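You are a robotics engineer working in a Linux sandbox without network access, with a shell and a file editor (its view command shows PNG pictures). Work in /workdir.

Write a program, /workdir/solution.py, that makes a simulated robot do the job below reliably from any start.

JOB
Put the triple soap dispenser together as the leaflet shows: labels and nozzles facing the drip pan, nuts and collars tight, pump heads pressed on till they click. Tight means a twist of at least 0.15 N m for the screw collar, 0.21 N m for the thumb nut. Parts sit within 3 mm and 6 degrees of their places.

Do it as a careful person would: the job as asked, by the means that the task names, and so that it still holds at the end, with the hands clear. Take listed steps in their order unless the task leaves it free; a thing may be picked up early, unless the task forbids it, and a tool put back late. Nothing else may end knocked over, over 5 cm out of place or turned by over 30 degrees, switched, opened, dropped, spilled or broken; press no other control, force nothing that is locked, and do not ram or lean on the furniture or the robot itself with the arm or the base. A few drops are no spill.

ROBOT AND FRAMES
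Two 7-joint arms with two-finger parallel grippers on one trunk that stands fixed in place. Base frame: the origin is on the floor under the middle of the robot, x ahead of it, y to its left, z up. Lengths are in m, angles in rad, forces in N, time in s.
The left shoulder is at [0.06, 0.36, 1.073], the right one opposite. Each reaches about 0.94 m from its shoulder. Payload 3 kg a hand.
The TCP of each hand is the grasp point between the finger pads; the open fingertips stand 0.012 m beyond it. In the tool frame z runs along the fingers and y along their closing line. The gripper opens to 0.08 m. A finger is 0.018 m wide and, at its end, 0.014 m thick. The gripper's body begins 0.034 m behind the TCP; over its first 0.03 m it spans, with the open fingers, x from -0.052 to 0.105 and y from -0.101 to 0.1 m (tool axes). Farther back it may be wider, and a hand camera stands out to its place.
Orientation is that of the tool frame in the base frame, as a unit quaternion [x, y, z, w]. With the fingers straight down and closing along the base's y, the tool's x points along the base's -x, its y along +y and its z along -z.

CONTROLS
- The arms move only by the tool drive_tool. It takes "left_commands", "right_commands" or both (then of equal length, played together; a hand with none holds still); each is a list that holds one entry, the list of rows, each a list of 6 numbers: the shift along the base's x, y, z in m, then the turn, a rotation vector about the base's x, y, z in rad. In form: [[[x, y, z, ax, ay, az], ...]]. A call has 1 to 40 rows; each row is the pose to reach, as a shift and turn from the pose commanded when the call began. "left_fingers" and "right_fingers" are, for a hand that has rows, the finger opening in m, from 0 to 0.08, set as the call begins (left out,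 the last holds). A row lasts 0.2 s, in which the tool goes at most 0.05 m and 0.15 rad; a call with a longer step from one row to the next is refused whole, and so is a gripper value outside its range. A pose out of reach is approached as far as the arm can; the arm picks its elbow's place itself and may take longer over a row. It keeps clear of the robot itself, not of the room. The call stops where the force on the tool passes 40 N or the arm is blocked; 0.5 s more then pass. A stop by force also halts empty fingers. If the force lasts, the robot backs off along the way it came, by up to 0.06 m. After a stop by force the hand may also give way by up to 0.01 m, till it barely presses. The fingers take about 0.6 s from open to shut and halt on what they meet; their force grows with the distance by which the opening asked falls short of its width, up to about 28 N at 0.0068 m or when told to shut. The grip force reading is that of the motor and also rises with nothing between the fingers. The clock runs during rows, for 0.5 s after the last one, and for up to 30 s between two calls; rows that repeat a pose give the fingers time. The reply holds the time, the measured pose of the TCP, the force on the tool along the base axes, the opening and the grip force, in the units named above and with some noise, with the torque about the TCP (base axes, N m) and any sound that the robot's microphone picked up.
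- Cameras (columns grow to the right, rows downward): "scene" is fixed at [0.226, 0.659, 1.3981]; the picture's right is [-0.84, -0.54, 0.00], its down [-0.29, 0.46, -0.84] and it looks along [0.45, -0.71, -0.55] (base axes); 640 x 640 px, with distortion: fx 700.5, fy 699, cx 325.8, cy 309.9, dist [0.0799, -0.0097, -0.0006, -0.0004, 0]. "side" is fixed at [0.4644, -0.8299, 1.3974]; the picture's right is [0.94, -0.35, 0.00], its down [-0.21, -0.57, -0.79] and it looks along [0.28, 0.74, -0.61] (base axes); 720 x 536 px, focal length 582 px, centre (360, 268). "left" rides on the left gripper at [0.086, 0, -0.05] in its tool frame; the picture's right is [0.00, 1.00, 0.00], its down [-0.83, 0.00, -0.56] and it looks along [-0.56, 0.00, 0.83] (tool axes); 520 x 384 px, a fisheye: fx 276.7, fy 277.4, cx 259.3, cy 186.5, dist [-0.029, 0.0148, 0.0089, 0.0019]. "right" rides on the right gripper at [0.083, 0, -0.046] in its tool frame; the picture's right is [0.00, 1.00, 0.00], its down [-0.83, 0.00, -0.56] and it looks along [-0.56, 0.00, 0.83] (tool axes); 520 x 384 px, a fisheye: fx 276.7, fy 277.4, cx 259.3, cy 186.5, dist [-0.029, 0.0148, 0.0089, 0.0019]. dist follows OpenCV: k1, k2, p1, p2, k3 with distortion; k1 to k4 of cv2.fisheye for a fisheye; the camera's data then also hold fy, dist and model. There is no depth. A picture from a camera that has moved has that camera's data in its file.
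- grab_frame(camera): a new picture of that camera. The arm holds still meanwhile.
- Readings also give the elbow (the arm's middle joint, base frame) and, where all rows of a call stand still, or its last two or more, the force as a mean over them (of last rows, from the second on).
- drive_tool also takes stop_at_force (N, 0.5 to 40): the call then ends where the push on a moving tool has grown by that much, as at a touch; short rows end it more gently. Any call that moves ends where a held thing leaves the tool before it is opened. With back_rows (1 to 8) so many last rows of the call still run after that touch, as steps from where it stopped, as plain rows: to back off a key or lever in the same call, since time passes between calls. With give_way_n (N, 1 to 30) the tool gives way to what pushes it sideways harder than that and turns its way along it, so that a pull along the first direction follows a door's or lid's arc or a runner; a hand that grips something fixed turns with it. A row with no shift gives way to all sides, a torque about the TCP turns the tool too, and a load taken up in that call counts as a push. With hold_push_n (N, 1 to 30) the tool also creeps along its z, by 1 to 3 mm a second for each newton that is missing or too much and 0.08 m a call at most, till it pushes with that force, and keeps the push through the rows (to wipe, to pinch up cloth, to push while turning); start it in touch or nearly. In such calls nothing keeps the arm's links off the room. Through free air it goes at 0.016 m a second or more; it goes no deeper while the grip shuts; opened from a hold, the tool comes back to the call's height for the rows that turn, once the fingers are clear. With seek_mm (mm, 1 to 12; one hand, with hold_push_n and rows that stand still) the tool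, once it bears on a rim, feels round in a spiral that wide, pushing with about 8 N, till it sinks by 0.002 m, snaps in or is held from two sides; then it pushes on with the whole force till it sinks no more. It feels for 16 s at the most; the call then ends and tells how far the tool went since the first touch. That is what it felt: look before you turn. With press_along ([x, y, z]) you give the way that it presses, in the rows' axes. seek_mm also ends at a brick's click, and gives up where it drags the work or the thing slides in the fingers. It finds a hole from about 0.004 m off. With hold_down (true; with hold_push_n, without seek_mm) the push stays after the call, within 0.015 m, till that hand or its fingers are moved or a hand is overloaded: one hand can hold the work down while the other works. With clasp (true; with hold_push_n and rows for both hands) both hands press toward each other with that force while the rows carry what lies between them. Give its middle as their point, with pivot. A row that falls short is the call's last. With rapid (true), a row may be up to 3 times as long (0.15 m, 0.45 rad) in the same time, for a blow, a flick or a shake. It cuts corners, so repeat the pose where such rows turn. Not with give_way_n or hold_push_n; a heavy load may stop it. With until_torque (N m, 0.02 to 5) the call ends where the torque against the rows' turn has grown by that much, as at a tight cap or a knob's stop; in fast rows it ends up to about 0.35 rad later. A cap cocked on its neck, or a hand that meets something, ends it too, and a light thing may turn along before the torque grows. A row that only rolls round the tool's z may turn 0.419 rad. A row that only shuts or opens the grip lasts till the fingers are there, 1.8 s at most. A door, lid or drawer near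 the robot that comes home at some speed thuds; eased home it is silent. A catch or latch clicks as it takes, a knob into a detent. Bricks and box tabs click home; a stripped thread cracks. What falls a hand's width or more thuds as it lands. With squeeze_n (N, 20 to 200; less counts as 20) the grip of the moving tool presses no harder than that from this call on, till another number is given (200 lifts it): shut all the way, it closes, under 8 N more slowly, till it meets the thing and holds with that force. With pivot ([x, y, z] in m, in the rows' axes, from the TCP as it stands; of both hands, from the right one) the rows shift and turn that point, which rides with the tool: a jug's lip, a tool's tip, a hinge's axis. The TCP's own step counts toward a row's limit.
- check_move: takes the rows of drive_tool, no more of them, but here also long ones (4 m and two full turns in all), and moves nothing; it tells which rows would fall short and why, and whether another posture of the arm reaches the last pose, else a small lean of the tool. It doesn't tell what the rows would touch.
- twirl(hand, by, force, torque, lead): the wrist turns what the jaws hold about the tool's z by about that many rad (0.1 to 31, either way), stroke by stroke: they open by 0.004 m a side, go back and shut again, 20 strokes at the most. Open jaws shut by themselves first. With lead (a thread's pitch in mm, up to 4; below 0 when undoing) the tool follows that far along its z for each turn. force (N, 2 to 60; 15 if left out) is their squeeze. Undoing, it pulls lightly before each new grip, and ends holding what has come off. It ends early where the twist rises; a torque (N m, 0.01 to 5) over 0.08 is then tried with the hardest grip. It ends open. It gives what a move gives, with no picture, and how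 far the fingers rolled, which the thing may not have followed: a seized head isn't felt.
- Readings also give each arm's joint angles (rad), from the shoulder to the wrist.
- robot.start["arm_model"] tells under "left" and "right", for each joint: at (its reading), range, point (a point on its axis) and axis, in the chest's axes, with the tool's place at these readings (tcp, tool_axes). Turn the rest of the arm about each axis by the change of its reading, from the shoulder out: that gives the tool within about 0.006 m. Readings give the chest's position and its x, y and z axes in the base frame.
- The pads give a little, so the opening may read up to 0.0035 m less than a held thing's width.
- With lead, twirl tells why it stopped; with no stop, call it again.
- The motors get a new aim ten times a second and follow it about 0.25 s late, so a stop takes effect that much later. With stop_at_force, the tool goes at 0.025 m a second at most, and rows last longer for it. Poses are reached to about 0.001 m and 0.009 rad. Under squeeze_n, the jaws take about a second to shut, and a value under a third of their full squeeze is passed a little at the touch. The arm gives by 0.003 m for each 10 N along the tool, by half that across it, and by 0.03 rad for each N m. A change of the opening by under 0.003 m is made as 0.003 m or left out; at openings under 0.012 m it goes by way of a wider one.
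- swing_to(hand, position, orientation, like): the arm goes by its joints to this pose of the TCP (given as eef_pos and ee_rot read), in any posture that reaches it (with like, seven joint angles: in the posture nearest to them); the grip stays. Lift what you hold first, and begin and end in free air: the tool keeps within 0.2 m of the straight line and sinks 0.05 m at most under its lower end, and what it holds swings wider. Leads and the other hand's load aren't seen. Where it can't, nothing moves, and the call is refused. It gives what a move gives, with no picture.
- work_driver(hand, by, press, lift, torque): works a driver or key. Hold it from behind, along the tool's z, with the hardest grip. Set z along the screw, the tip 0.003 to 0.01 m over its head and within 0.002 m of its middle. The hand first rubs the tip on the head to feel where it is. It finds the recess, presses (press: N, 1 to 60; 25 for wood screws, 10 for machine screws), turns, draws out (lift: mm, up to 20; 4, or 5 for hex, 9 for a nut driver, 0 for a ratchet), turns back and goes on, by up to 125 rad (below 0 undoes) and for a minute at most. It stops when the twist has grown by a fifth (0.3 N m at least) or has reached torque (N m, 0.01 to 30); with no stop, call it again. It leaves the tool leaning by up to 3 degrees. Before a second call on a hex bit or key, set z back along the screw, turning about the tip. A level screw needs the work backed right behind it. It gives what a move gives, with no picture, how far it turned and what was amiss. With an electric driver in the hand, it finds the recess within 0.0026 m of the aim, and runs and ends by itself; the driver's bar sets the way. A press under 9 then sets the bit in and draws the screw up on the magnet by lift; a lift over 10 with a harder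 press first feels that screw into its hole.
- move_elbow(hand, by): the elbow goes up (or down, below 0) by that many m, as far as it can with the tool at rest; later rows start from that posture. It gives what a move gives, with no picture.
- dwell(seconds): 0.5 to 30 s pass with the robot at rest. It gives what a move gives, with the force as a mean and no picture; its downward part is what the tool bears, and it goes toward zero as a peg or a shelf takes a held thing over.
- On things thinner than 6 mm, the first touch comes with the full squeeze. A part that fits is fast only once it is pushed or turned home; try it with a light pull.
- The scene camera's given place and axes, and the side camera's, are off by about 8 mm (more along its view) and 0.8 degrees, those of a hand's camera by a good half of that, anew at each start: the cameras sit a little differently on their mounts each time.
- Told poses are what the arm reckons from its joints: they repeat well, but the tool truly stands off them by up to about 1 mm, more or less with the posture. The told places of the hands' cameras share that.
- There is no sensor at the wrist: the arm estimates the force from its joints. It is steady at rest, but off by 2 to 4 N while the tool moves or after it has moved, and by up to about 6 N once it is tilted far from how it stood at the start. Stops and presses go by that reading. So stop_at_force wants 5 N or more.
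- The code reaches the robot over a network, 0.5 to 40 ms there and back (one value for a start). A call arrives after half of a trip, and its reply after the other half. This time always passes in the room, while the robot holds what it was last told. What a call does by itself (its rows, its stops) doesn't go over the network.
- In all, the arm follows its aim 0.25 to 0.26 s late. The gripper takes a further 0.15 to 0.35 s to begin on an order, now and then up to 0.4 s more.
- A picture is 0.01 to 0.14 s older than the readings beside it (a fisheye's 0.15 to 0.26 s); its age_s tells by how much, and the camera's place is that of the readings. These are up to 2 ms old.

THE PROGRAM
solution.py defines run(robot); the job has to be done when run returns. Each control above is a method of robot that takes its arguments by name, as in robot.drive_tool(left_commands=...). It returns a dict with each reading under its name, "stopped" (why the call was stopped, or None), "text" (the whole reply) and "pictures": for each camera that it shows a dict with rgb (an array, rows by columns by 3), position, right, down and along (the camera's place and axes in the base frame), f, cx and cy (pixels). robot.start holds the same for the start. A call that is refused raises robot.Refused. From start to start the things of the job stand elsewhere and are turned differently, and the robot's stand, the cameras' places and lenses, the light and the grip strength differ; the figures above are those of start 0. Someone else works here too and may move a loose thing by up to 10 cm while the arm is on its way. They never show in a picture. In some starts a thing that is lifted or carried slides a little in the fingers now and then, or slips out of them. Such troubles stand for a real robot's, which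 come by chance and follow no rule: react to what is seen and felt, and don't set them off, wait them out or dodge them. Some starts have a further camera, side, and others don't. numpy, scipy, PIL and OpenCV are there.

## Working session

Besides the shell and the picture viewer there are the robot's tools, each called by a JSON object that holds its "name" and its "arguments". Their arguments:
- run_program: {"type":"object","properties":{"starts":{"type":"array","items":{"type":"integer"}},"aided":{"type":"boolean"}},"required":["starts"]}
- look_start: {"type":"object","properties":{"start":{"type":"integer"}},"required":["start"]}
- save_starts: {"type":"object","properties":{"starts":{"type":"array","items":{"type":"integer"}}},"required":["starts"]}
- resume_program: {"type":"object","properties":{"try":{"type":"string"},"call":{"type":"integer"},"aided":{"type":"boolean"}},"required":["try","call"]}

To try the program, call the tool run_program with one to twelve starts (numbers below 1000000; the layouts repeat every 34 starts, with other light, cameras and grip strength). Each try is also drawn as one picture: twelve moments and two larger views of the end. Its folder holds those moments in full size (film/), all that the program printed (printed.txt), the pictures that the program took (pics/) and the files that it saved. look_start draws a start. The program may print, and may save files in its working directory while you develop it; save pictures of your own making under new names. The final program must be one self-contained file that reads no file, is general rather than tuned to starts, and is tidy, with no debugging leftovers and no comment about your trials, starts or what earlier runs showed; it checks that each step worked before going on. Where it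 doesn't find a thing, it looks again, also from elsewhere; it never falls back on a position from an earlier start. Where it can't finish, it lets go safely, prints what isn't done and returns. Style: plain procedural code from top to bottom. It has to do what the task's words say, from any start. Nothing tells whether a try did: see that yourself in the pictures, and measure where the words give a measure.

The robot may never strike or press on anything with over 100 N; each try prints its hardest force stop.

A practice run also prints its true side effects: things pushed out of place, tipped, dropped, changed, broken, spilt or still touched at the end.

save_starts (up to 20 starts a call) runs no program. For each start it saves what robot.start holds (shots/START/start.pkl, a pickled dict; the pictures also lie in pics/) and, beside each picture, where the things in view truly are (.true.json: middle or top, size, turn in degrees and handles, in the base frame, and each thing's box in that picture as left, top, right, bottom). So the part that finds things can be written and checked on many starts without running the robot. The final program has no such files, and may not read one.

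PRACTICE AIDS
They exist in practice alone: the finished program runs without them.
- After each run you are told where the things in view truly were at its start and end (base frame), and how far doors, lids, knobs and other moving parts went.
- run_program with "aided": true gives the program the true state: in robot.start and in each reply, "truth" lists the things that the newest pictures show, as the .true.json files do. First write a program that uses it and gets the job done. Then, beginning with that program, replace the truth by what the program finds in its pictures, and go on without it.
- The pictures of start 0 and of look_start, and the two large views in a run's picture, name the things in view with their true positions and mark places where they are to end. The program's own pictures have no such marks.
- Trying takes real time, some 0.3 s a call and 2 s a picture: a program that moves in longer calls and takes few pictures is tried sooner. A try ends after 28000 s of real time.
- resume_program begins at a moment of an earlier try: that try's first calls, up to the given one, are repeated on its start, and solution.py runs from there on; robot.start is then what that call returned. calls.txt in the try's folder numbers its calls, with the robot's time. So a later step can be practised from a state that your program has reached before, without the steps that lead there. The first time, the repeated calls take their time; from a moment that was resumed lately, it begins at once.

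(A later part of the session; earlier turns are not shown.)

```bash
cd /workdir; ls; wc -l src/*; cat runs/015_start22/log.txt | head -80
```

```text
e.py
geo.py
lib0.py
mk.sh
mont.py
off.py
pall.sh
pics
runs
shots
solution.py
src
start0
summ.py
t1.py
t10.py
t11.py
t12.py
t2.py
t3.py
t4.py
t5.py
t6.py
t7.py
t8.py
t9.py
tune.py
v
   59 src/a_head.py
   85 src/b_move.py
  160 src/c_shapes.py
  151 src/d_camera.py
  246 src/e_find.py
  255 src/f_plan.py
  212 src/g_look.py
  260 src/h_act.py
   35 src/z_main.py
   45 src/zz_dev.py
 1508 total
4 t4 first 0.61 [0.774 -0.001 0.744]
23 t29 calibrated 0.80 [0.766 -0.000 0.747] [0.0013 -0.0004 -0.0008 -0.0084 -0.0008 -0.0039]
23 t29 search shampoo 0.60 TRUTH(err [0.7 0.1 -2.1] tilt 0/0 dyaw 179)
23 t29 search conditioner 0.67 TRUTH(err [0.5 0.0 -2.1] tilt 0/0 dyaw 0)
23 t29 search body wash 0.54 TRUTH(err [0.5 0.2 -1.9] tilt 0/0 dyaw 1)
23 t29 search bar 0.84 TRUTH(err [0.6 -0.2 -2.1] tilt 0/0 dyaw 0)
23 t29 search pan 0.58 TRUTH(err [0.3 -0.2 -1.5] tilt 0/0 dyaw 0)
23 t29 search collar 0.71 TRUTH(err [0.2 0.2 -2.0] tilt 0/0)
23 t29 search collar 0.62 TRUTH(err [0.4 0.3 -1.5] tilt 0/0)
23 t29 search collar 0.61 TRUTH(err [0.3 0.3 -1.9] tilt 0/0)
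28 t53 first 0.75 [0.764 -0.012 0.748]
47 t79 calibrated 0.74 [0.765 -0.000 0.748] [0.0077 0.0017 0.0008 0.0001 0.0078 -0.0030]
47 t79 search grate 0.79 TRUTH(err [0.217 -0.972 -0.725] tilt 0/0 dyaw -0)
47 t79 search head 0.61 TRUTH(err [0.147 -0.811 -0.491] tilt 0/0 dyaw 1)
47 t79 search head 0.58 TRUTH(err [-0.165 -0.614 -0.582] tilt 0/0 dyaw 0)
47 t79 search head 0.56 TRUTH(err [0.260 -0.921 -0.171] tilt 0/0 dyaw 0)
47 t79 search nut 0.66 TRUTH(err [142.2 -9.6 -0.2] tilt 0/0)
47 t79 search nut 0.61 TRUTH(err [0.134 -0.727 -0.356] tilt 0/0)
51 t97 touch right 0.0006077 stopped in row 9 (right hand): the force on the tool changed by as much as was asked; the commanded pose now lies on the row's line, as far along as the tool got [-1.000 0.700 1.100]
59 t112 touch left 0.002399 stopped in row 8 (left hand): the force on the tool changed by as much as was asked; the commanded pose now lies on the row's line, as far along as the tool got [-0.5 -0.4 2.8]
60 t113 PLAN pan left 0.05949 seat [0.000 -0.000 -1.000 0.582 0.100 0.769] [0.000 0.000 -1.000 0.680 -0.000 0.780] 0.0023
65 t120 confirm pan 0.79 0.73 [0.4 2.5 -0.1] TRUTH(err [0.6 2.3 0.8] tilt 0/0 dyaw -0)
69 t124 confirm pan 0.72 0.19 [0.619 0.110 -0.080] TRUTH(err [1.3 2.4 0.7] tilt 0/0 dyaw -0)
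69 t124 MISHAP the pan is not where it was
86 t145 station 0.81 [0.372 -0.031 0.113]
86 t145 search pan 0.60 TRUTH(err [0.613 -0.136 0.818] tilt 0/0 dyaw 0)
86 t145 PLAN pan left 0.06247 seat [0.000 0.000 -1.000 0.582 0.100 0.769] [-0.000 0.000 -1.000 0.681 -0.000 0.781] 0.0023
91 t151 confirm pan 0.71 0.76 [0.248 -0.186 -0.178] TRUTH(err [0.861 -0.322 0.640] tilt 0/0 dyaw -0)
95 t155 confirm pan 0.63 0.16 [0.312 -0.474 0.049] TRUTH(err [1.2 -0.8 0.7] tilt 0/0 dyaw 0)
95 t155 MISHAP the pan is not where it was
112 t178 station 0.79 [-0.195 0.067 -0.022]
112 t178 search pan 0.49 TRUTH(err [0.4 0.4 1.3] tilt 0/0 dyaw 0)
112 t178 PLAN pan left 0.05906 seat [-0.000 -0.000 -1.000 0.582 0.100 0.769] [-0.000 -0.000 -1.000 0.681 -0.000 0.780] 0.0023
117 t188 confirm pan 0.71 0.73 [0.5 1.9 -0.1] TRUTH(err [0.9 2.3 1.2] tilt 0/0 dyaw 0)
121 t193 confirm pan 0.62 0.17 [0.183 0.061 -0.555] TRUTH(err [1.1 2.4 0.6] tilt 0/0 dyaw 0)
121 t193 MISHAP the pan is not where it was
138 t216 station 0.80 [0.135 0.102 -0.045]
138 t216 search pan 0.55 TRUTH(err [0.594 0.366 0.961] tilt 0/0 dyaw 0)
138 t216 PLAN pan left 0.05921 seat [0.000 -0.000 -1.000 0.582 0.100 0.769] [-0.000 -0.000 -1.000 0.681 0.000 0.780] 0.0023
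143 t226 confirm pan 0.77 0.71 [0.2 1.9 -0.0] TRUTH(err [0.8 2.3 0.9] tilt 0/0 dyaw -0)
147 t230 confirm pan 0.66 0.21 [0.330 0.079 -0.125] TRUTH(err [1.1 2.4 0.8] tilt 0/0 dyaw 0)
147 t230 MISHAP the pan is not where it was
164 t253 station 0.80 [0.012 -0.092 0.134]
164 t253 search pan 0.64 TRUTH(err [0.417 -0.341 0.951] tilt 0/0 dyaw -0)
164 t253 PLAN pan left 0.06455 seat [0.000 0.000 -1.000 0.582 0.100 0.769] [-0.000 -0.000 -1.000 0.681 -0.000 0.781] 0.0023
169 t258 confirm pan 0.76 0.74 [0.380 -0.273 -0.435] TRUTH(err [0.798 -0.614 0.517] tilt 0/0 dyaw 0)
173 t263 confirm pan 0.59 0.29 [0.166 -0.739 0.125] TRUTH(err [1.0 -1.4 0.6] tilt 0/0 dyaw 0)
173 t263 MISHAP the pan is not where it was
190 t284 station 0.80 [0.008 0.125 0.090]
190 t284 search pan 0.57 TRUTH(err [0.6 -0.2 1.1] tilt 0/0 dyaw 0)
190 t284 PLAN pan left 0.06249 seat [0.000 0.000 -1.000 0.582 0.100 0.769] [-0.000 -0.000 -1.000 0.681 0.000 0.781] 0.0023
195 t290 confirm pan 0.77 0.72 [0.3 2.1 -0.2] TRUTH(err [0.9 1.9 0.9] tilt 0/0 dyaw 0)
199 t295 confirm pan 0.58 0.19 [0.085 0.511 0.001] TRUTH(err [1.0 2.4 0.9] tilt 0/0 dyaw -0)
199 t295 MISHAP the pan is not where it was
216 t318 station 0.75 [-0.239 0.057 -0.019]
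216 t318 search pan 0.56 TRUTH(err [0.5 0.6 1.4] tilt 0/0 dyaw 0)
216 t318 PLAN pan left 0.06261 seat [0.000 -0.000 -1.000 0.582 0.101 0.769] [-0.000 -0.000 -1.000 0.680 0.000 0.781] 0.0023
221 t328 confirm pan 0.72 0.70 [0.4 1.4 -0.3] TRUTH(err [0.9 2.0 1.1] tilt 0/0 dyaw 0)
225 t332 confirm pan 0.70 0.25 [0.120 0.567 -0.247] TRUTH(err [1.0 2.6 0.9] tilt 0/0 dyaw -0)
225 t332 MISHAP the pan is not where it was
242 t354 station 0.79 [0.343 -0.076 0.057]
242 t354 search pan 0.73 TRUTH(err [0.676 -0.075 0.772] tilt 0/0 dyaw 0)
242 t354 PLAN pan left 0.06164 seat [0.000 0.000 -1.000 0.582 0.100 0.769] [-0.000 -0.000 -1.000 0.681 0.000 0.781] 0.0023
247 t359 confirm pan 0.77 0.68 [0.3 2.4 -0.0] TRUTH(err [1.0 2.3 0.8] tilt 0/0 dyaw -0)
251 t364 confirm pan 0.58 0.24 [0.115 0.208 -0.038] TRUTH(err [1.1 2.6 0.7] tilt 0/0 dyaw 0)
251 t364 MISHAP the pan is not where it was
268 t387 station 0.78 [-0.315 -0.208 -0.090]
268 t387 search pan 0.45 TRUTH(err [0.4 0.7 1.7] tilt 0/0 dyaw 0)
268 t387 PLAN pan left 0.04841 seat [-0.000 -0.000 -1.000 0.582 0.101 0.770] [-0.000 -0.000 -1.000 0.680 -0.000 0.781] 0.0023
273 t397 confirm pan 0.70 0.74 [0.5 1.6 -0.5] TRUTH(err [0.8 2.3 1.2] tilt 0/0 dyaw 0)
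277 t401 confirm pan 0.60 0.26 [0.301 0.126 -0.440] TRUTH(err [1.2 2.4 0.8] tilt 0/0 dyaw 0)
277 t401 MISHAP the pan is not where it was
294 t423 station 0.80 [0.335 0.098 0.022]
294 t423 search pan 0.61 TRUTH(err [0.564 -0.288 0.797] tilt 0/0 dyaw -0)
294 t423 PLAN pan left 0.06727 seat [0.000 0.000 -1.000 0.582 0.100 0.769] [-0.000 -0.000 -1.000 0.681 -0.000 0.781] 0.0023
299 t429 confirm pan 0.81 0.72 [0.310 -0.288 -0.176] TRUTH(err [0.875 -0.575 0.621] tilt 0/0 dyaw 0)
303 t433 confirm pan 0.56 0.18 [0.433 -0.783 -0.037] TRUTH(err [1.3 -1.4 0.6] tilt 0/0 dyaw 0)
303 t433 MISHAP the pan is not where it was
320 t455 station 0.81 [-0.086 0.164 -0.019]
320 t455 search pan 0.64 TRUTH(err [0.497 -0.167 0.566] tilt 0/0 dyaw 0)
```

```bash
cd /workdir; cat src/a_head.py src/b_move.py src/c_shapes.py
```

```text
"""Assembles the triple soap dispenser with two arms, guided by the hand cameras."""
import functools
import itertools

import cv2
import numpy as np
from scipy.optimize import least_squares
from scipy.spatial.transform import Rotation

HANDS = ('left', 'right')
SHOULDER = {'left': np.array([0.06, 0.36, 1.073]), 'right': np.array([0.06, -0.36, 1.073])}
SIDE = {'left': 1, 'right': -1}
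LONGEST_STRETCH = 0.714
UP = np.array([0.0, 0.0, 1.0])

state = {}


# ---------------------------------------------------------------- poses

def turn(axis, angle):
    return Rotation.from_rotvec(np.asarray(axis, float) * angle).as_matrix()


def pose(position=(0, 0, 0), rotation=None):
    matrix = np.eye(4)
    matrix[:3, 3] = position
    if rotation is not None:
        matrix[:3, :3] = rotation
    return matrix


def shifted(matrix, shift):
    return pose(shift) @ matrix


def nudged(matrix, step):
    """The pose after a shift and a turn, both given in its own axes."""
    return matrix @ pose(step[:3], Rotation.from_rotvec(step[3:]).as_matrix())


def apply(matrix, points):
    return points @ matrix[:3, :3].T + matrix[:3, 3]


def gap(a, b):
    """Distance and angle between two poses."""
    cosine = (np.trace(a[:3, :3].T @ b[:3, :3]) - 1) / 2
    return np.linalg.norm(a[:3, 3] - b[:3, 3]), np.arccos(np.clip(cosine, -1, 1))


def unit(vectors):
    return vectors / (np.linalg.norm(vectors, axis=-1, keepdims=True) + 1e-12)


def downward(yaw=0.0, lean=0.0):
    """Tool axes with the fingers down; at yaw 0 the camera is on the robot's side, and lean lowers it."""
    return turn(UP, yaw) @ turn((0, 1, 0), -lean) @ np.diag([-1.0, 1.0, -1.0])


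# ---------------------------------------------------------------- arms

def call(control, **arguments):
    reply = getattr(state['robot'], control)(**arguments)
    state['readings'].update(reply)
    return reply


def tool_pose(hand):
    readings = state['readings']
    return pose(readings[hand + '_eef_pos'], Rotation.from_quat(readings[hand + '_ee_rot']).as_matrix())


def opening(hand):
    return state['readings'][hand + '_width']


def wrist_point(hand, tools):
    """Where the forearm ends when the hand is at these poses."""
    along = tools[..., :3, 2]
    flange = tools[..., :3, 3] - 0.207 * along
    inward = SHOULDER[hand] - flange
    return flange + 0.088 * unit(inward - along * np.sum(inward * along, axis=-1, keepdims=True))


def wrist_roll(hand, tools):
    """The last joint's angle, about, counted from the middle of its range."""
    seen = np.einsum('...ij,...i->...j', tools[..., :3, :3], SHOULDER[hand] - tools[..., :3, 3])
    angle = np.arctan2(seen[..., 1], seen[..., 0]) + SIDE[hand] * np.pi / 4
    return (angle + np.pi) % (2 * np.pi) - np.pi


def stretch(hand, tools):
    return np.linalg.norm(wrist_point(hand, tools) - SHOULDER[hand], axis=-1)


def in_reach(hand, tools):
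    return (stretch(hand, tools) < LONGEST_STRETCH) & (abs(wrist_roll(hand, tools)) < 2.7)


def between(hand, start, end, step, angle_step=0.14):
    """Poses on the straight way from start to end; the wrist rolls the way its range allows."""
    axis = np.cross(start[:3, 2], end[:3, 2])
    swing = np.arctan2(np.linalg.norm(axis), start[:3, 2] @ end[:3, 2])
    rest = (turn(unit(axis), swing) @ start[:3, :3]).T @ end[:3, :3]
    roll = np.arctan2(rest[1, 0], rest[0, 0])
    roll += 2 * np.pi * round((wrist_roll(hand, start) - wrist_roll(hand, end) - roll) / (2 * np.pi))
    count = int(max(1, np.ceil(gap(start, end)[0] / step), np.ceil(np.hypot(roll, swing) / angle_step)))
    return [pose(start[:3, 3] + part * (end[:3, 3] - start[:3, 3]),
                 turn(unit(axis), swing * part) @ start[:3, :3] @ turn(UP, roll * part))
            for part in np.arange(1, count + 1) / count]


def as_rows(start, poses):
    return [[*map(float, p[:3, 3] - start[:3, 3]),
             *map(float, Rotation.from_matrix(p[:3, :3] @ start[:3, :3].T).as_rotvec())] for p in poses]


def forget_aim(hand):
    """After a touch the commanded pose is unknown; it is learnt again from the next free moves."""
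    state['aim'][hand] = tool_pose(hand)
    state['free moves'][hand] = 0


def move(hand, *targets, step=0.045, angle_step=0.14, fingers=None, **options):
    """Drives the hand through the targets. Returns why it was stopped, or None."""
    poses = []
    for start, end in zip((state['aim'][hand], *targets), targets):
        poses += between(hand, start, end, step, angle_step)
    if fingers is not None:
        options[hand + '_fingers'] = float(fingers)
    for first in range(0, len(poses), 20):
        chunk = poses[first:first + 20]
        reply = call('drive_tool', **{hand + '_commands': [as_rows(state['aim'][hand], chunk)]}, **options)
        state['aim'][hand] = chunk[-1]
        if reply['stopped']:
            forget_aim(hand)
            return reply['stopped']
    state['free moves'][hand] += 1
    miss = np.linalg.inv(targets[-1]) @ tool_pose(hand)
    trust = 1.0 if gap(np.eye(4), miss)[0] > 0.002 else max(0.25, 1 / state['free moves'][hand])
    state['aim'][hand] = nudged(targets[-1], trust * np.r_[miss[:3, 3], Rotation.from_matrix(miss[:3, :3]).as_rotvec()])
    return None


# ---------------------------------------------------------------- shapes
# A solid is [centre x, y, z, half size x, y, z, round]; round ones are cylinders along z.
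# A shape's 'solids' hide and collide; its 'outline' holds the edges that show well in a picture.

def box(x, y, z):
    ranges = np.array([r if np.ndim(r) else (-r, r) for r in (x, y, z)], float)
    return [*ranges.mean(1), *(np.ptp(ranges, axis=1) / 2), 0]


def cylinder(radius, z, x=0.0, y=0.0):
    return [x, y, np.mean(z), radius, radius, np.ptp(z) / 2, 1]


def top_of(solid):
    return [*solid[:2], solid[2] + solid[5], *solid[3:5], 0, solid[6]]


def ring(radius, z, y=0.0):
    return cylinder(radius, (z, z), y=y)


def shape(outlined, plain=(), marks=()):
    return dict(outline=np.array([*outlined, *marks]), solids=np.array([*outlined, *plain]))


TABLE_HEIGHT = 0.74
MAT_THICKNESS = 0.009
POCKETS = {'shampoo': 0.07, 'conditioner': 0.0, 'body wash': -0.07}
POSTS = (-0.13, 0.13)
RACK_HOLES = [(x, -0.223, 0.104) for x in (-0.111, -0.045, 0.021)]
PEGS = [(x, -0.29) for x in (-0.115, -0.025, 0.065)] + [(x, -0.35) for x in (-0.045, 0.045)]
MAT = box((-0.2045, 0.1135), 0.379, (-MAT_THICKNESS, 0))
TABLE = box((-0.245, 0.4), 0.6, (-0.04, -MAT_THICKNESS))
LEAFLET = [box((0.138 + 0.575 * z, 0.4), 0.26, (z, z + 0.03)) for z in np.arange(-0.01, 0.26, 0.03)]
CLOTHS = [box((0.16, 0.4), 0.55, (-MAT_THICKNESS, 0.025)), box((0.2, 0.4), 0.55, (0.025, 0.08))]
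PLATE = box((-0.095, 0.035), 0.15, (0, 0.0115))
BLOCK = box(0.031, 0.105, (0.0135, 0.034))
SUPPORTS = [*[box((-0.185, -0.135), (y - 0.0035, y + 0.0035), (0, 0.01)) for y in (-0.169, -0.059)],
            *[box((0.058, 0.108), (y - 0.0035, y + 0.0035), (0, 0.012)) for y in (-0.1, 0.1)]]
RACK = box((-0.146, 0.055), (-0.241, -0.205), (0.097, 0.1045))
PAN = box(0.0248, 0.0952, (0, 0.0177))
GRATE = box(0.0198, 0.0902, (0, 0.0105))
TAB = box(0.0026, 0.012, (0.01, 0.028))
BAR = box(0.0222, 0.1452, (0, 0.0061))

# The station's frame lies on the mat under the middle pocket, with x away from the drip pan.
# A part's frame lies under its middle, with the label or nozzle toward -x.
SHAPES = {
    'station': shape(
        [BLOCK, RACK, *[cylinder(0.006, (0.0125, 0.105), y=y) for y in POSTS],
         *[cylinder(0.0035, (0.105, 0.1257), y=y) for y in POSTS]],
        [PLATE, *SUPPORTS, *[cylinder(0.0035, (0, 0.008), x, y) for x, y in PEGS],
         *[box((x, x + 0.01), (-0.241, -0.205), (0, 0.097)) for x in (-0.146, 0.045)]],
        [top_of(PLATE), top_of(MAT)]),
    'room': shape([], [MAT, TABLE, *CLOTHS, *LEAFLET]),
    'pan': shape([PAN], marks=[box(0.0222, 0.0926, (0.0177, 0.0177))]),
    'grate': shape([], [GRATE, TAB], [top_of(GRATE), top_of(TAB), *[box(0.0162, (y - 0.003, y + 0.003), (0.0105, 0.0105)) for y in (-0.055, 0.055)],
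                                      box(0.0163, 0.0847, (0.0105, 0.0105))]),
    'flask': shape([box(0.0234, 0.0234, (0, 0.0912)), cylinder(0.0128, (0.093, 0.1163))], marks=[ring(0.0091, 0.116)]),
    'bar': shape([], [BAR], [top_of(BAR), *[ring(0.0139, 0.0061, y) for y in POCKETS.values()], *[ring(0.0038, 0.0061, y) for y in POSTS]]),
    'nut': shape([cylinder(0.0139, (0.007, 0.0175))], [cylinder(0.008, (0, 0.007))], [ring(0.0041, 0.0172)]),
    'pump': shape([cylinder(0.0074, (-0.027, 0)), cylinder(0.0127, (0, 0.003)), cylinder(0.0069, (0.003, 0.0185)),
                   cylinder(0.0038, (0.0185, 0.03)), cylinder(0.0022, (-0.1, -0.037))]),
    'collar': shape([cylinder(0.0179, (0, 0.017))], marks=[ring(0.007, 0.0175)]),
    'head': shape([cylinder(0.01, (0, 0.016)), cylinder(0.012, (0.0163, 0.0195)), box((-0.0517, -0.012), 0.0042, (0.014, 0.0195))],
                  [cylinder(0.0025, (0.01, 0.014), x=-0.047)]),
}


def finger_solids(width):
    return np.array([box(x, sorted((side * (width / 2 + inner), side * (width / 2 + outer))), z)
                     for side in (1, -1) for x, inner, outer, z in
                     ((0.009, 0, 0.0145, (-0.008, 0.012)), (0.01, 0.002, 0.021, (-0.02, -0.008)),
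                      (0.011, 0.006, 0.028, (-0.034, -0.02)))])


HAND_SOLIDS = np.array([box(0.021, 0.101, (-0.06, -0.034)), box(0.032, 0.101, (-0.112, -0.06)),
                        box((-0.053, -0.02), 0.015, (-0.087, -0.042)), box((0.02, 0.112), 0.014, (-0.085, -0.045)),
                        cylinder(0.046, (-0.25, -0.112))])


def distance_to(solids, points):
    """Distance of each point from the nearest solid, below zero inside."""
    offset = abs(points[:, None] - solids[:, :3])
    is_round = solids[:, 6] > 0
    offset[:, is_round, 0] = np.hypot(offset[:, is_round, 0], offset[:, is_round, 1])
    offset[:, is_round, 1] = 0
    beyond = offset - solids[:, 3:6]
    return (np.linalg.norm(np.maximum(beyond, 0), axis=2) + np.minimum(beyond.max(2), 0)).min(1)


def hidden_by(solids, points, eye):
    """Tells for each point whether a solid lies between it and the eye."""
    start = points[:, None] - solids[:, :3]
    ray = (eye - points)[:, None] + 1e-9
    half = solids[:, 3:6] - 0.0004
    a, b = (-half - start) / ray, (half - start) / ray
    near, far = np.minimum(a, b).max(2), np.maximum(a, b).min(2)
    flat = np.sum(ray[..., :2] ** 2, axis=2)
    middle = -np.sum(start[..., :2] * ray[..., :2], axis=2) / flat
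    chord = middle ** 2 - (np.sum(start[..., :2] ** 2, axis=2) - half[:, 0] ** 2) / flat
    reach = np.where(solids[:, 6] > 0, np.sign(chord) * np.sqrt(abs(chord)), np.inf)
    return (np.maximum(np.maximum(near, middle - reach), 0) < np.minimum(np.minimum(far, middle + reach), 1)).any(1)


def line_samples(a, b, spacing):
    length = np.linalg.norm(b - a)
    count = int(np.clip(length / spacing, 1, 24))
    return np.c_[a + (b - a) * (np.arange(count)[:, None] + 0.5) / count, np.tile((b - a) / length, (count, 1))]


def ring_samples(x, y, z, radius, spacing):
    angles = np.linspace(0, 2 * np.pi, int(max(8, 2 * np.pi * radius / spacing)), endpoint=False)
    cos, sin = np.cos(angles), np.sin(angles)
    return np.c_[x + radius * cos, y + radius * sin, z + 0 * cos, -sin, cos, 0 * cos]


def edge_samples(kind, eye, spacing):
    """Points and tangents on the edges of a shape as seen from the eye, all in its own frame."""
    samples = []
    for solid in SHAPES[kind]['outline']:
        centre, half = solid[:3], solid[3:6]
        if solid[6] and not half[2]:
            samples.append(ring_samples(*centre, half[0], spacing))
        elif solid[6]:
            samples += [ring_samples(*centre[:2], centre[2] + end * half[2], half[0], spacing) for end in (1, -1)]
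            toward = eye[:2] - centre[:2]
            for side in (1, -1):
                angle = np.arctan2(toward[1], toward[0]) + side * np.arccos(min(1, half[0] / np.linalg.norm(toward)))
                rim = centre + half[0] * np.array([np.cos(angle), np.sin(angle), 0])
                samples.append(line_samples(rim - half * UP, rim + half * UP, spacing))
        else:
            for axis, first, second in itertools.product(range(3), (1, -1), (1, -1)):
                a, b = (np.roll((end, first, second), axis) for end in (-0.92, 0.92))
                if half[2] or a[2] == 1:
                    samples.append(line_samples(centre + half * a, centre + half * b, spacing))
    return np.vstack(samples)



def surface_points(solids, spacing):
    """Points all over the outside of the solids."""
    parts = []
    for solid in solids:
        axes = [np.linspace(-1, 1, 1 + int(np.ceil(2 * half / spacing))) for half in solid[3:6]]
        points = np.stack(np.meshgrid(*axes), axis=-1).reshape(-1, 3)
        points = points[abs(points).max(1) == 1]
        if solid[6]:
            points[:, :2] = unit(points[:, :2]) * abs(points[:, :2]).max(1, keepdims=True)
        parts.append(solid[:3] + points * solid[3:6])
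    points = np.vstack(parts)
    return points[distance_to(solids, points) > -1e-4]


SKIN = {kind: surface_points(SHAPES[kind]['solids'], 0.004) for kind in SHAPES if kind not in ('station', 'room')}


def middle(thing):
    return apply(thing['pose'], SHAPES[thing['kind']]['solids'][0, :3])
```

```bash
cd /workdir; cat src/d_camera.py src/e_find.py
```

```text
# ---------------------------------------------------------------- cameras

def make_view(hand, picture, tool, width):
    u, _, v = np.linalg.svd(np.column_stack([picture['right'], picture['down'], picture['along']]))
    return dict(hand=hand, tool=tool, width=width, told=pose(picture['position'], u @ v), rgb=np.asarray(picture['rgb']),
                focal=np.array([picture['f'], picture['fy']]), centre=np.array([picture['cx'], picture['cy']]),
                lens=np.r_[picture['dist'][::-1], 1.0],
                smooth=cv2.GaussianBlur(np.sqrt(np.asarray(picture['rgb'], np.float32) + 10), (0, 0), 0.7))


def camera_pose(view, mount=None):
    return nudged(view['told'], state['mount'][view['hand']] if mount is None else mount)


def project(view, points, mount=None):
    camera = camera_pose(view, mount)
    local = (points - camera[:3, 3]) @ camera[:3, :3]
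    radius = np.hypot(local[..., 0], local[..., 1]) + 1e-12
    angle = np.arctan2(radius, local[..., 2])
    return view['centre'] + view['focal'] * local[..., :2] * (angle * np.polyval(view['lens'], angle ** 2) / radius)[..., None]


def sight_lines(view, pixels, mount=None):
    flat = (pixels - view['centre']) / view['focal']
    angle = radius = np.linalg.norm(flat, axis=1) + 1e-12
    for _ in range(8):
        angle = radius / np.polyval(view['lens'], angle ** 2)
    return np.c_[flat * (np.sin(angle) / radius)[:, None], np.cos(angle)] @ camera_pose(view, mount)[:3, :3].T


def sample(image, pixels, how=cv2.INTER_LINEAR):
    """The image's values at an array of pixels with two leading axes."""
    pixels = pixels.astype(np.float32)
    return cv2.remap(image, pixels[..., 0], pixels[..., 1], how)


def in_frame(view, pixels):
    height, width = view['rgb'].shape[:2]
    u, v = pixels[..., 0], pixels[..., 1]
    return (u > 6) & (u < width - 7) & (v > 6) & (v < 0.88 * height) & (np.hypot(u - width / 2, v - height / 2) < 0.57 * width)


def visible(view, points, things):
    """Tells for each point whether it is in the picture and not behind the fingers or one of the things."""
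    eye = camera_pose(view)[:3, 3]
    seen = in_frame(view, project(view, points))
    fingers = finger_solids(view['width']) + [0, 0, 0, 0.002, 0.0015, 0.002, 0]
    for solids, place in [(fingers, view['tool'])] + [(SHAPES[t['kind']]['solids'], t['pose']) for t in things]:
        inverse = np.linalg.inv(place)
        seen[seen] = ~hidden_by(solids, apply(inverse, points[seen]), apply(inverse, eye))
    return seen


def calibrate_by_features(views):
    """How the camera sits on its mount, from features that several of its pictures share."""
    sift = cv2.SIFT_create(1200, contrastThreshold=0.02)
    features = []
    for view in views:
        grey = cv2.resize(cv2.cvtColor(view['rgb'], cv2.COLOR_RGB2GRAY), None, fx=2, fy=2, interpolation=cv2.INTER_CUBIC)
        points, descriptors = sift.detectAndCompute(grey, None)
        features.append(((np.array([p.pt for p in points]) + 0.25) / 2 - 0.5, descriptors))
    pairs = []
    for i, j in itertools.combinations(range(len(views)), 2):
        matches = [m for m, other in cv2.BFMatcher().knnMatch(features[i][1], features[j][1], k=2)
                   if m.distance < 0.65 * other.distance]
        a, b = features[i][0][[m.queryIdx for m in matches]], features[j][0][[m.trainIdx for m in matches]]
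        moved = np.linalg.norm(a - b, axis=1) > 3
        if moved.sum() > 3:
            pairs.append((views[i], views[j], a[moved], b[moved]))

    def misfit(mount):
        errors = [mount / MOUNT_SPREAD]
        for one, other, a, b in pairs:
            baseline = camera_pose(other, mount)[:3, 3] - camera_pose(one, mount)[:3, 3]
            first, second = sight_lines(one, a, mount), sight_lines(other, b, mount)
            normals = np.cross(baseline, first), np.cross(baseline, second)
            errors.append(one['focal'][0] * np.sum(first * normals[1], axis=1) / np.linalg.norm(np.hstack(normals), axis=1))
        return np.concatenate(errors)

    mount = np.zeros(6)
    for scale in (3, 1, 0.4):
        mount = least_squares(misfit, mount, loss='cauchy', f_scale=scale, x_scale=0.001).x
    return mount


MOUNT_SPREAD = np.array([0.005, 0.005, 0.008, 0.01, 0.01, 0.01])


# ---------------------------------------------------------------- fitting shapes to edges

def match_edges(view, thing, others, reach):
    """Looks across each visible model edge for the picture's edge.

    Returns the model points, the pixels found, the edges' normals and how many points were tried."""
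    place, eye = thing['pose'], camera_pose(view)[:3, 3]
    spacing = max(0.002, 0.018 * np.linalg.norm(eye - place[:3, 3]))
    samples = edge_samples(thing['kind'], apply(np.linalg.inv(place), eye), spacing)
    samples = samples[visible(view, apply(place, samples[:, :3]), [thing, *others])]
    if not len(samples):
        return np.zeros((0, 3)), np.zeros((0, 2)), np.zeros((0, 2)), 0
    pixels = project(view, apply(place, samples[:, :3]))
    tangent = unit(project(view, apply(place, samples[:, :3] + 1e-4 * samples[:, 3:])) - pixels)
    normal = tangent[:, ::-1] * (-1, 1)
    offsets = np.arange(-reach - 1, reach + 1.01, 0.25)
    across = pixels[:, None] + offsets[:, None] * normal[:, None]
    profile = sum(sample(view['smooth'], across + side * tangent[:, None], cv2.INTER_CUBIC) for side in (-1.2, 0, 1.2)) / 3
    slope = np.linalg.norm(profile[:, 4:] - profile[:, :-4], axis=2)
    before, here, after = slope[:, :-2], slope[:, 1:-1], slope[:, 2:]
    offsets = offsets[3:-3]
    merit = np.sqrt(here) * np.exp(-0.5 * (offsets / reach) ** 2) * ((here >= before) & (here >= after) & (here > 0.3))
    best = np.arange(len(merit)), merit.argmax(1)
    found = merit[best] > 0
    fine = 0.125 * (before[best] - after[best]) / np.minimum(before[best] - 2 * here[best] + after[best], -1e-6)
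    targets = pixels + (offsets[best[1]] + fine)[:, None] * normal
    return samples[found, :3], targets[found], normal[found], len(samples)


def fit(thing, views, others, spread, reaches=(3, 2, 1.5), frame=None, with_mount=False):
    """Moves a thing so that its edges lie on those in the pictures. Returns the share of edges that agree.

    The spread tells how far it may be off along and about the axes of the frame (the base's, if none is given)."""
    anchor = thing['pose']
    if frame is None:
        frame = pose(middle(thing))
    offset = np.linalg.inv(frame) @ anchor
    mount = state['mount'][views[0]['hand']]
    spread = np.r_[spread, MOUNT_SPREAD / 4] if with_mount else np.array(spread)
    step = np.zeros(len(spread))
    for reach in reaches:
        matches = [match_edges(view, thing, others, reach) for view in views]

        def misfit(values):
            place = nudged(frame, values[:6]) @ offset
            return np.concatenate([
                np.sum((project(view, apply(place, points), mount + values[6:] if with_mount else None) - targets) * normals, axis=1)
                for view, (points, targets, normals, _) in zip(views, matches)])

        errors = misfit(step)
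        slopes = np.column_stack([(misfit(step + 1e-5 * e) - errors) / 1e-5 for e in np.eye(len(step))])
        change = np.zeros(len(step))
        for scale in (reach, reach / 2, reach / 3, reach / 3):
            weights = 1 / (1 + ((errors + slopes @ change) / scale) ** 2) * min(1, 60 / max(1, len(errors)))
            change = -np.linalg.solve(slopes.T * weights @ slopes + np.diag(spread ** -2.0),
                                      slopes.T * weights @ errors + step / spread ** 2)
        step += change
        thing['pose'] = nudged(frame, step[:6]) @ offset
        if with_mount:
            state['mount'][views[0]['hand']] = mount + step[6:]
    return np.sum(abs(misfit(step)) < 0.7) / max(25, sum(match[3] for match in matches))



# ---------------------------------------------------------------- finding things

# Colours as log(red / green) and log(blue / green), counted from the mat's.
TINTS = {'mat': (0, 0), 'wood': (0.37, -0.31), 'grey': (0.21, -0.04), 'cloth': (0.95, 0.05),
         'shampoo': (0.66, -0.63), 'conditioner': (0.45, 0.04), 'body wash': (-0.22, -0.44)}
# How bright the grey parts are, as the log of their ratio to the mat.
TONES = {'pan': (0, 9), 'pump': (-0.1, 9), 'grate': (-9, 0.35), 'nut': (-9, 0.15), 'head': (-9, 0.15)}
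CELL = 0.002
CELLS = np.stack(np.meshgrid(np.arange(0.5, 0.96, CELL), np.arange(-0.8, 0.8, CELL), [0.0], indexing='ij'), axis=-1)[:, :, 0]

# The ways a part can rest, as turns about its x and y in degrees, and the turn about the vertical after which it repeats.
RESTS = {'flask': [(0, 0, 90), (0, 90, 360)],
         'pan': [(0, 0, 180)],
         'grate': [(0, 0, 180)],
         'bar': [(0, 0, 180)],
         'collar': [(0, 0, 1)],
         'nut': [(0, 0, 1)],
         'head': [(0, 0, 360)],
         'pump': [(0, 84, 360)]}


def tints_of(colours, hand):
    logs = np.log((colours + np.float32(8)) / (state['mat colour'][hand] + 8))
    return logs[..., ::2] - logs[..., 1:2], logs[..., 1]


def learn_mat_colour(view):
    """The mat is the bluest large area on the table."""
    pixels = project(view, CELLS[30:180:3, 200:600:3] + TABLE_HEIGHT * UP)
    colours = sample(view['rgb'], pixels)[in_frame(view, pixels)] + 1.0
    blueness = np.log(colours[:, 2] / colours[:, 0])
    state['mat colour'][view['hand']] = np.median(colours[abs(blueness - np.percentile(blueness, 80)) < 0.08], axis=0)


def likeness(view, thing):
    """An image that tells how well each pixel's colour suits the thing."""
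    if 'classes' not in view:
        tints, view['tones'] = tints_of(cv2.GaussianBlur(view['rgb'], (0, 0), 0.8), view['hand'])
        nearest = np.argmin([np.sum((tints - np.float32(tint)) ** 2, axis=2) for tint in TINTS.values()], axis=0)
        view['classes'] = {name: nearest == i for i, name in enumerate(TINTS)}
    grey, tones = view['classes']['grey'], view['tones']
    if thing['kind'] == 'flask':
        return np.float32(view['classes'][thing['name']] + 0.7 * grey)
    low, high = TONES.get(thing['kind'], (-9, 9))
    return np.float32((grey | (tones < -1.2)) & (tones > low) & (tones < high))


def uncovered(view, things):
    """An image that is 1 where the picture shows neither the fingers nor one of the things."""
    image = np.ones(view['rgb'].shape[:2], np.uint8)
    fingers = finger_solids(view['width']) + [0, 0, 0, 0.003, 0.003, 0.003, 0]
    camera = camera_pose(view)
    for solids, place in [(fingers, view['tool'])] + [(SHAPES[t['kind']]['solids'], t['pose']) for t in things]:
        for solid in solids:
            points = apply(place, surface_points(solid[None], max(solid[3:6]) / 2))
            points = points[unit(points - camera[:3, 3]) @ camera[:3, 2] > 0.2]
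            if len(points):
                cv2.fillConvexPoly(image, cv2.convexHull(np.int32(project(view, points).round())), 0)
    return cv2.erode(image, np.ones((3, 3)))


def ground_height(points, grounds=(MAT, *SUPPORTS)):
    station = state['station']['pose']
    local = apply(np.linalg.inv(station), points)
    heights = [np.where((abs(local[..., :2] - solid[:2]) < solid[3:5]).all(-1), solid[2] + solid[5], -MAT_THICKNESS) for solid in grounds]
    return station[2, 3] + np.max(heights, axis=0)


TIPPINGS = Rotation.from_rotvec([(x, y, 0) for x in range(-20, 21) for y in range(-20, 21) if np.hypot(x, y) < 21], degrees=True).as_matrix()


def turned_about(place, centre, rotation):
    return pose(centre, rotation) @ shifted(place, -centre)


def set_down(part):
    """The pose in which the part comes to rest on the ground below it, tipping a little if it must."""
    centre = middle(part)
    skin = apply(part['pose'], SKIN[part['kind']])
    heights = np.max(ground_height(skin) - TIPPINGS[:, 2] @ (skin - centre).T, axis=1)
    best = np.argmin(heights + 0.004 * np.arccos(TIPPINGS[:, 2, 2]) ** 2)
    return shifted(turned_about(part['pose'], centre, TIPPINGS[best]), (heights[best] - centre[2]) * UP)


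def occupancy(thing, views, masks, points):
    """For each point of a level grid, how far the pictures agree that the thing's colour is there."""
    total, weight = np.zeros(points.shape[:2]), np.zeros(points.shape[:2])
    for view, mask in zip(views, masks):
        pixels = project(view, points)
        distance = np.linalg.norm(points - camera_pose(view)[:3, 3], axis=2)
        counts = in_frame(view, pixels) * sample(mask, pixels, cv2.INTER_NEAREST) * (distance < 0.55) / distance ** 2
        total += counts * sample(likeness(view, thing), pixels)
        weight += counts
    return np.float32(((total + 0.5) / (weight + 1)) ** 2)


def best_matches(occupied, solids, rotation, height, yaws, count):
    """Where the cut through the solids at that height suits the occupied cells best: score, cell and rotation."""
    size = int((np.max(np.linalg.norm(abs(solids[:, :3]) + solids[:, 3:6], axis=1)) + 0.012) / CELL)
    steps = np.arange(-size, size + 1) * CELL
    plane = np.stack(np.meshgrid(steps, steps, [height], indexing='ij'), axis=-1).reshape(-1, 3)
    scores = []
    for yaw in yaws:
        depth = distance_to(solids, plane @ turn(UP, yaw) @ rotation).reshape(len(steps), -1)
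        inside = depth < 0.0005
        around = cv2.dilate(np.uint8(inside), cv2.getStructuringElement(cv2.MORPH_ELLIPSE, (9, 9))) & ~inside
        scores.append(cv2.filter2D(occupied, -1, np.float32(inside / inside.sum() - around / around.sum())))
    best = np.max(scores, axis=0)
    peaks = np.argwhere(best == cv2.dilate(best, np.ones((9, 9))))
    peaks = sorted(map(tuple, peaks), key=lambda cell: -best[cell])[:count]
    return [(best[cell], cell, turn(UP, yaws[np.argmax([score[cell] for score in scores])]) @ rotation) for cell in peaks]


def find_station(views):
    station = dict(kind='station', name='base')
    occupied = occupancy(station, views, [uncovered(view, []) for view in views], CELLS + (TABLE_HEIGHT + 0.02) * UP)
    found = []
    for _, cell, rotation in best_matches(occupied, np.array([PLATE]), np.eye(3), 0.01, np.radians(range(-21, 22, 3)), 3):
        place = pose(CELLS[cell] + (TABLE_HEIGHT + MAT_THICKNESS) * UP, rotation)
        trial = dict(station, pose=place)
        share = fit(trial, views, [], (0.01, 0.01, 0.01, 0.002, 0.002, 0.05), (8, 6, 4, 3, 2, 1.5))
        found.append((share, trial))
    return max(found, key=lambda entry: entry[0])


def best_views(thing, views, others, count=4):
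    """The pictures that show most of the thing from close by."""
    skin = apply(thing['pose'], SKIN[thing['kind']][::7])
    worth = [np.mean(visible(view, skin, others)) ** 2 / np.linalg.norm(camera_pose(view)[:3, 3] - middle(thing)) for view in views]
    return [views[i] for i in np.argsort(worth)[::-1][:count] if worth[i] >= 0.2 * max(worth)]


def coloured_share(thing, views, others):
    """How much of what the pictures should show of the thing has its colour."""
    skin = apply(thing['pose'], SKIN[thing['kind']])
    values = [sample(likeness(view, thing), project(view, skin)[None])[0, visible(view, skin, others)] for view in views]
    return np.sum(np.concatenate(values)) / max(1, sum(map(len, values)))


def search(part, views, others):
    """Looks for a part that rests on the table or the mat. Returns the best score and the pose that has it."""
    kind = part['kind']
    masks = [uncovered(view, others) for view in views]
    local = apply(np.linalg.inv(state['station']['pose']), CELLS)
    on_table = (abs(local[..., 1]) < 0.6) & (local[..., 0] > -0.255) & (local[..., 0] < 0.15)
    guesses = []
    for about_x, about_y, period in RESTS[kind]:
        rotation = turn((0, 1, 0), np.radians(about_y)) @ turn((1, 0, 0), np.radians(about_x))
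        heights = SKIN[kind] @ rotation[2]
        cut = np.clip(np.percentile(heights, 70), heights.min() + 0.004, heights.min() + 0.03)
        points = CELLS + (ground_height(CELLS, [MAT]) + cut - heights.min())[..., None] * UP
        occupied = occupancy(part, views, masks, points) * on_table
        step = 4 if kind in ('bar', 'pan', 'grate', 'pump') else 10
        guesses += best_matches(occupied, SHAPES[kind]['solids'], rotation, cut, np.radians(range(0, period, step)), 4)
    guesses = sorted(guesses, key=lambda guess: -guess[0])
    trials = [dict(part, pose=pose(CELLS[cell], rotation)) for score, cell, rotation in guesses[:5] if score > 0.6 * guesses[0][0]]
    for trial in trials:
        trial['pose'] = set_down(trial)
        chosen = best_views(trial, views, others)
        slide_onto_colour(trial, chosen, others)
        settle(trial, chosen, others, (5, 4, 3))
    return polish(max(trials, key=lambda trial: trial['score']), views, others)


def slide_onto_colour(part, views, others):
    """Shifts and turns a part over the ground until the pictures show its colour all over it."""
    centre = middle(part)
    skin = apply(part['pose'], state['random'].choice(SKIN[part['kind']], 200))
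    seen = [skin[visible(view, skin, others)] - centre for view in views]
    images = [cv2.GaussianBlur(likeness(view, part), (0, 0), 1.5) for view in views]
    best, spread = np.zeros(3), np.array([0.01, 0.01, 0.028 / np.max(np.linalg.norm((skin - centre)[:, :2], axis=1))])
    for shrink in (1, 0.6, 0.3, 0.15):
        steps = best + shrink * spread * np.vstack([np.zeros(3), state['random'].uniform(-1, 1, (400, 3))])
        turns = Rotation.from_rotvec(-steps[:, 2:] * UP).as_matrix()
        scores = sum(sample(image, project(view, points @ turns + centre + (steps * (1, 1, 0))[:, None])).sum(1)
                     for view, image, points in zip(views, images, seen) if len(points))
        best = steps[np.argmax(scores)]
    part['pose'] = shifted(turned_about(part['pose'], centre, turn(UP, best[2])), best * (1, 1, 0))
    part['pose'] = set_down(part)


def levelling(rotation):
    """The turn that sets the most upright of the rotation's axes exactly upright, and its angle."""
    axis = rotation[:, np.argmax(abs(rotation[2]))]
    error = np.cross(axis, np.sign(axis[2]) * UP)
    angle = np.arcsin(np.linalg.norm(error))
    return turn(unit(error), angle), angle


def settle(part, views, others, reaches):
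    """Fits a resting part's pose from a rough one and scores it by its edges and its colour."""
    tilt = 0.02 if part['kind'] in ('pan', 'nut', 'collar') else 0.07
    fit(part, views, others, (0.005, 0.005, 0.003, tilt, tilt, 0.15), reaches)
    level, angle = levelling(part['pose'][:3, :3])
    if angle < 0.07:
        part['pose'], tilt = turned_about(part['pose'], middle(part), level), 0.001
    share = fit(part, views, others, (0.002, 0.002, 0.002, tilt, tilt, 0.1), (2, 1.5))
    part['score'] = share * coloured_share(part, views, others)


def polish(part, views, others):
    """Fits the part again from poses near its own and returns the best fit."""
    views = best_views(part, views, others)
    settle(part, views, others, (3,))
    for attempt in range(24):
        if part['score'] > (0.6 if attempt < 6 else 0.45):
            break
        step = state['random'].normal(size=6) * (0.003, 0.003, 0.002, 0.12, 0.12, 0.15)
        trial = dict(part, pose=shifted(turned_about(part['pose'], middle(part), turn(step[3:], 1)), step[:3]))
        if attempt % 2 == 0 or attempt < 6 and part['kind'] == 'pan':
            trial['pose'] = set_down(trial)
        settle(trial, views, others, (5, 4, 3))
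        if trial['score'] > part['score'] + 0.02:
            part = trial
    return part


def read_label(flask, views):
    """Turns the flask's frame so that its label lies toward -x, as far as the faces seen so far tell."""
    patches = np.array([[(-0.0242, y, z) for y in np.linspace(-0.013, 0.013, 9) for z in np.linspace(*span, 4)]
                        for span in ((0.036, 0.062), (0.072, 0.077))])
    faces, sureness = flask['faces'], flask['sureness']
    for face, view in itertools.product(range(4), views):
        place = flask['pose'] @ pose(rotation=turn(UP, face * np.pi / 2))
        points = apply(place, patches)
        toward = camera_pose(view)[:3, 3] - points[0].mean(0)
        facing = unit(toward) @ -place[:3, 0]
        worth = facing / max(0.15, np.linalg.norm(toward))
        seen = visible(view, points.reshape(-1, 3), obstacles(flask)).reshape(2, -1)
        if facing > 0.2 and seen.mean(1).min() > 0.5 and worth > sureness[face]:
            likeness(view, flask)
            tones, grey = (sample(np.float32(image), project(view, points)) for image in (view['tones'], view['classes']['grey']))
            faces[face] = tones[0, seen[0]].mean() - tones[1, seen[1]].mean() + 0.3 * grey[0, seen[0]].mean()
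            sureness[face] = worth
    best = int(np.argmax(faces))
    flask.update(pose=flask['pose'] @ pose(rotation=turn(UP, best * np.pi / 2)), faces=np.roll(faces, -best), sureness=np.roll(sureness, -best))


def forget_label(flask):
    flask.update(faces=np.full(4, 0.45), sureness=np.zeros(4))


def label_is_known(flask):
    return flask['faces'][0] > 0.45 or np.count_nonzero(flask['sureness']) == 3
```

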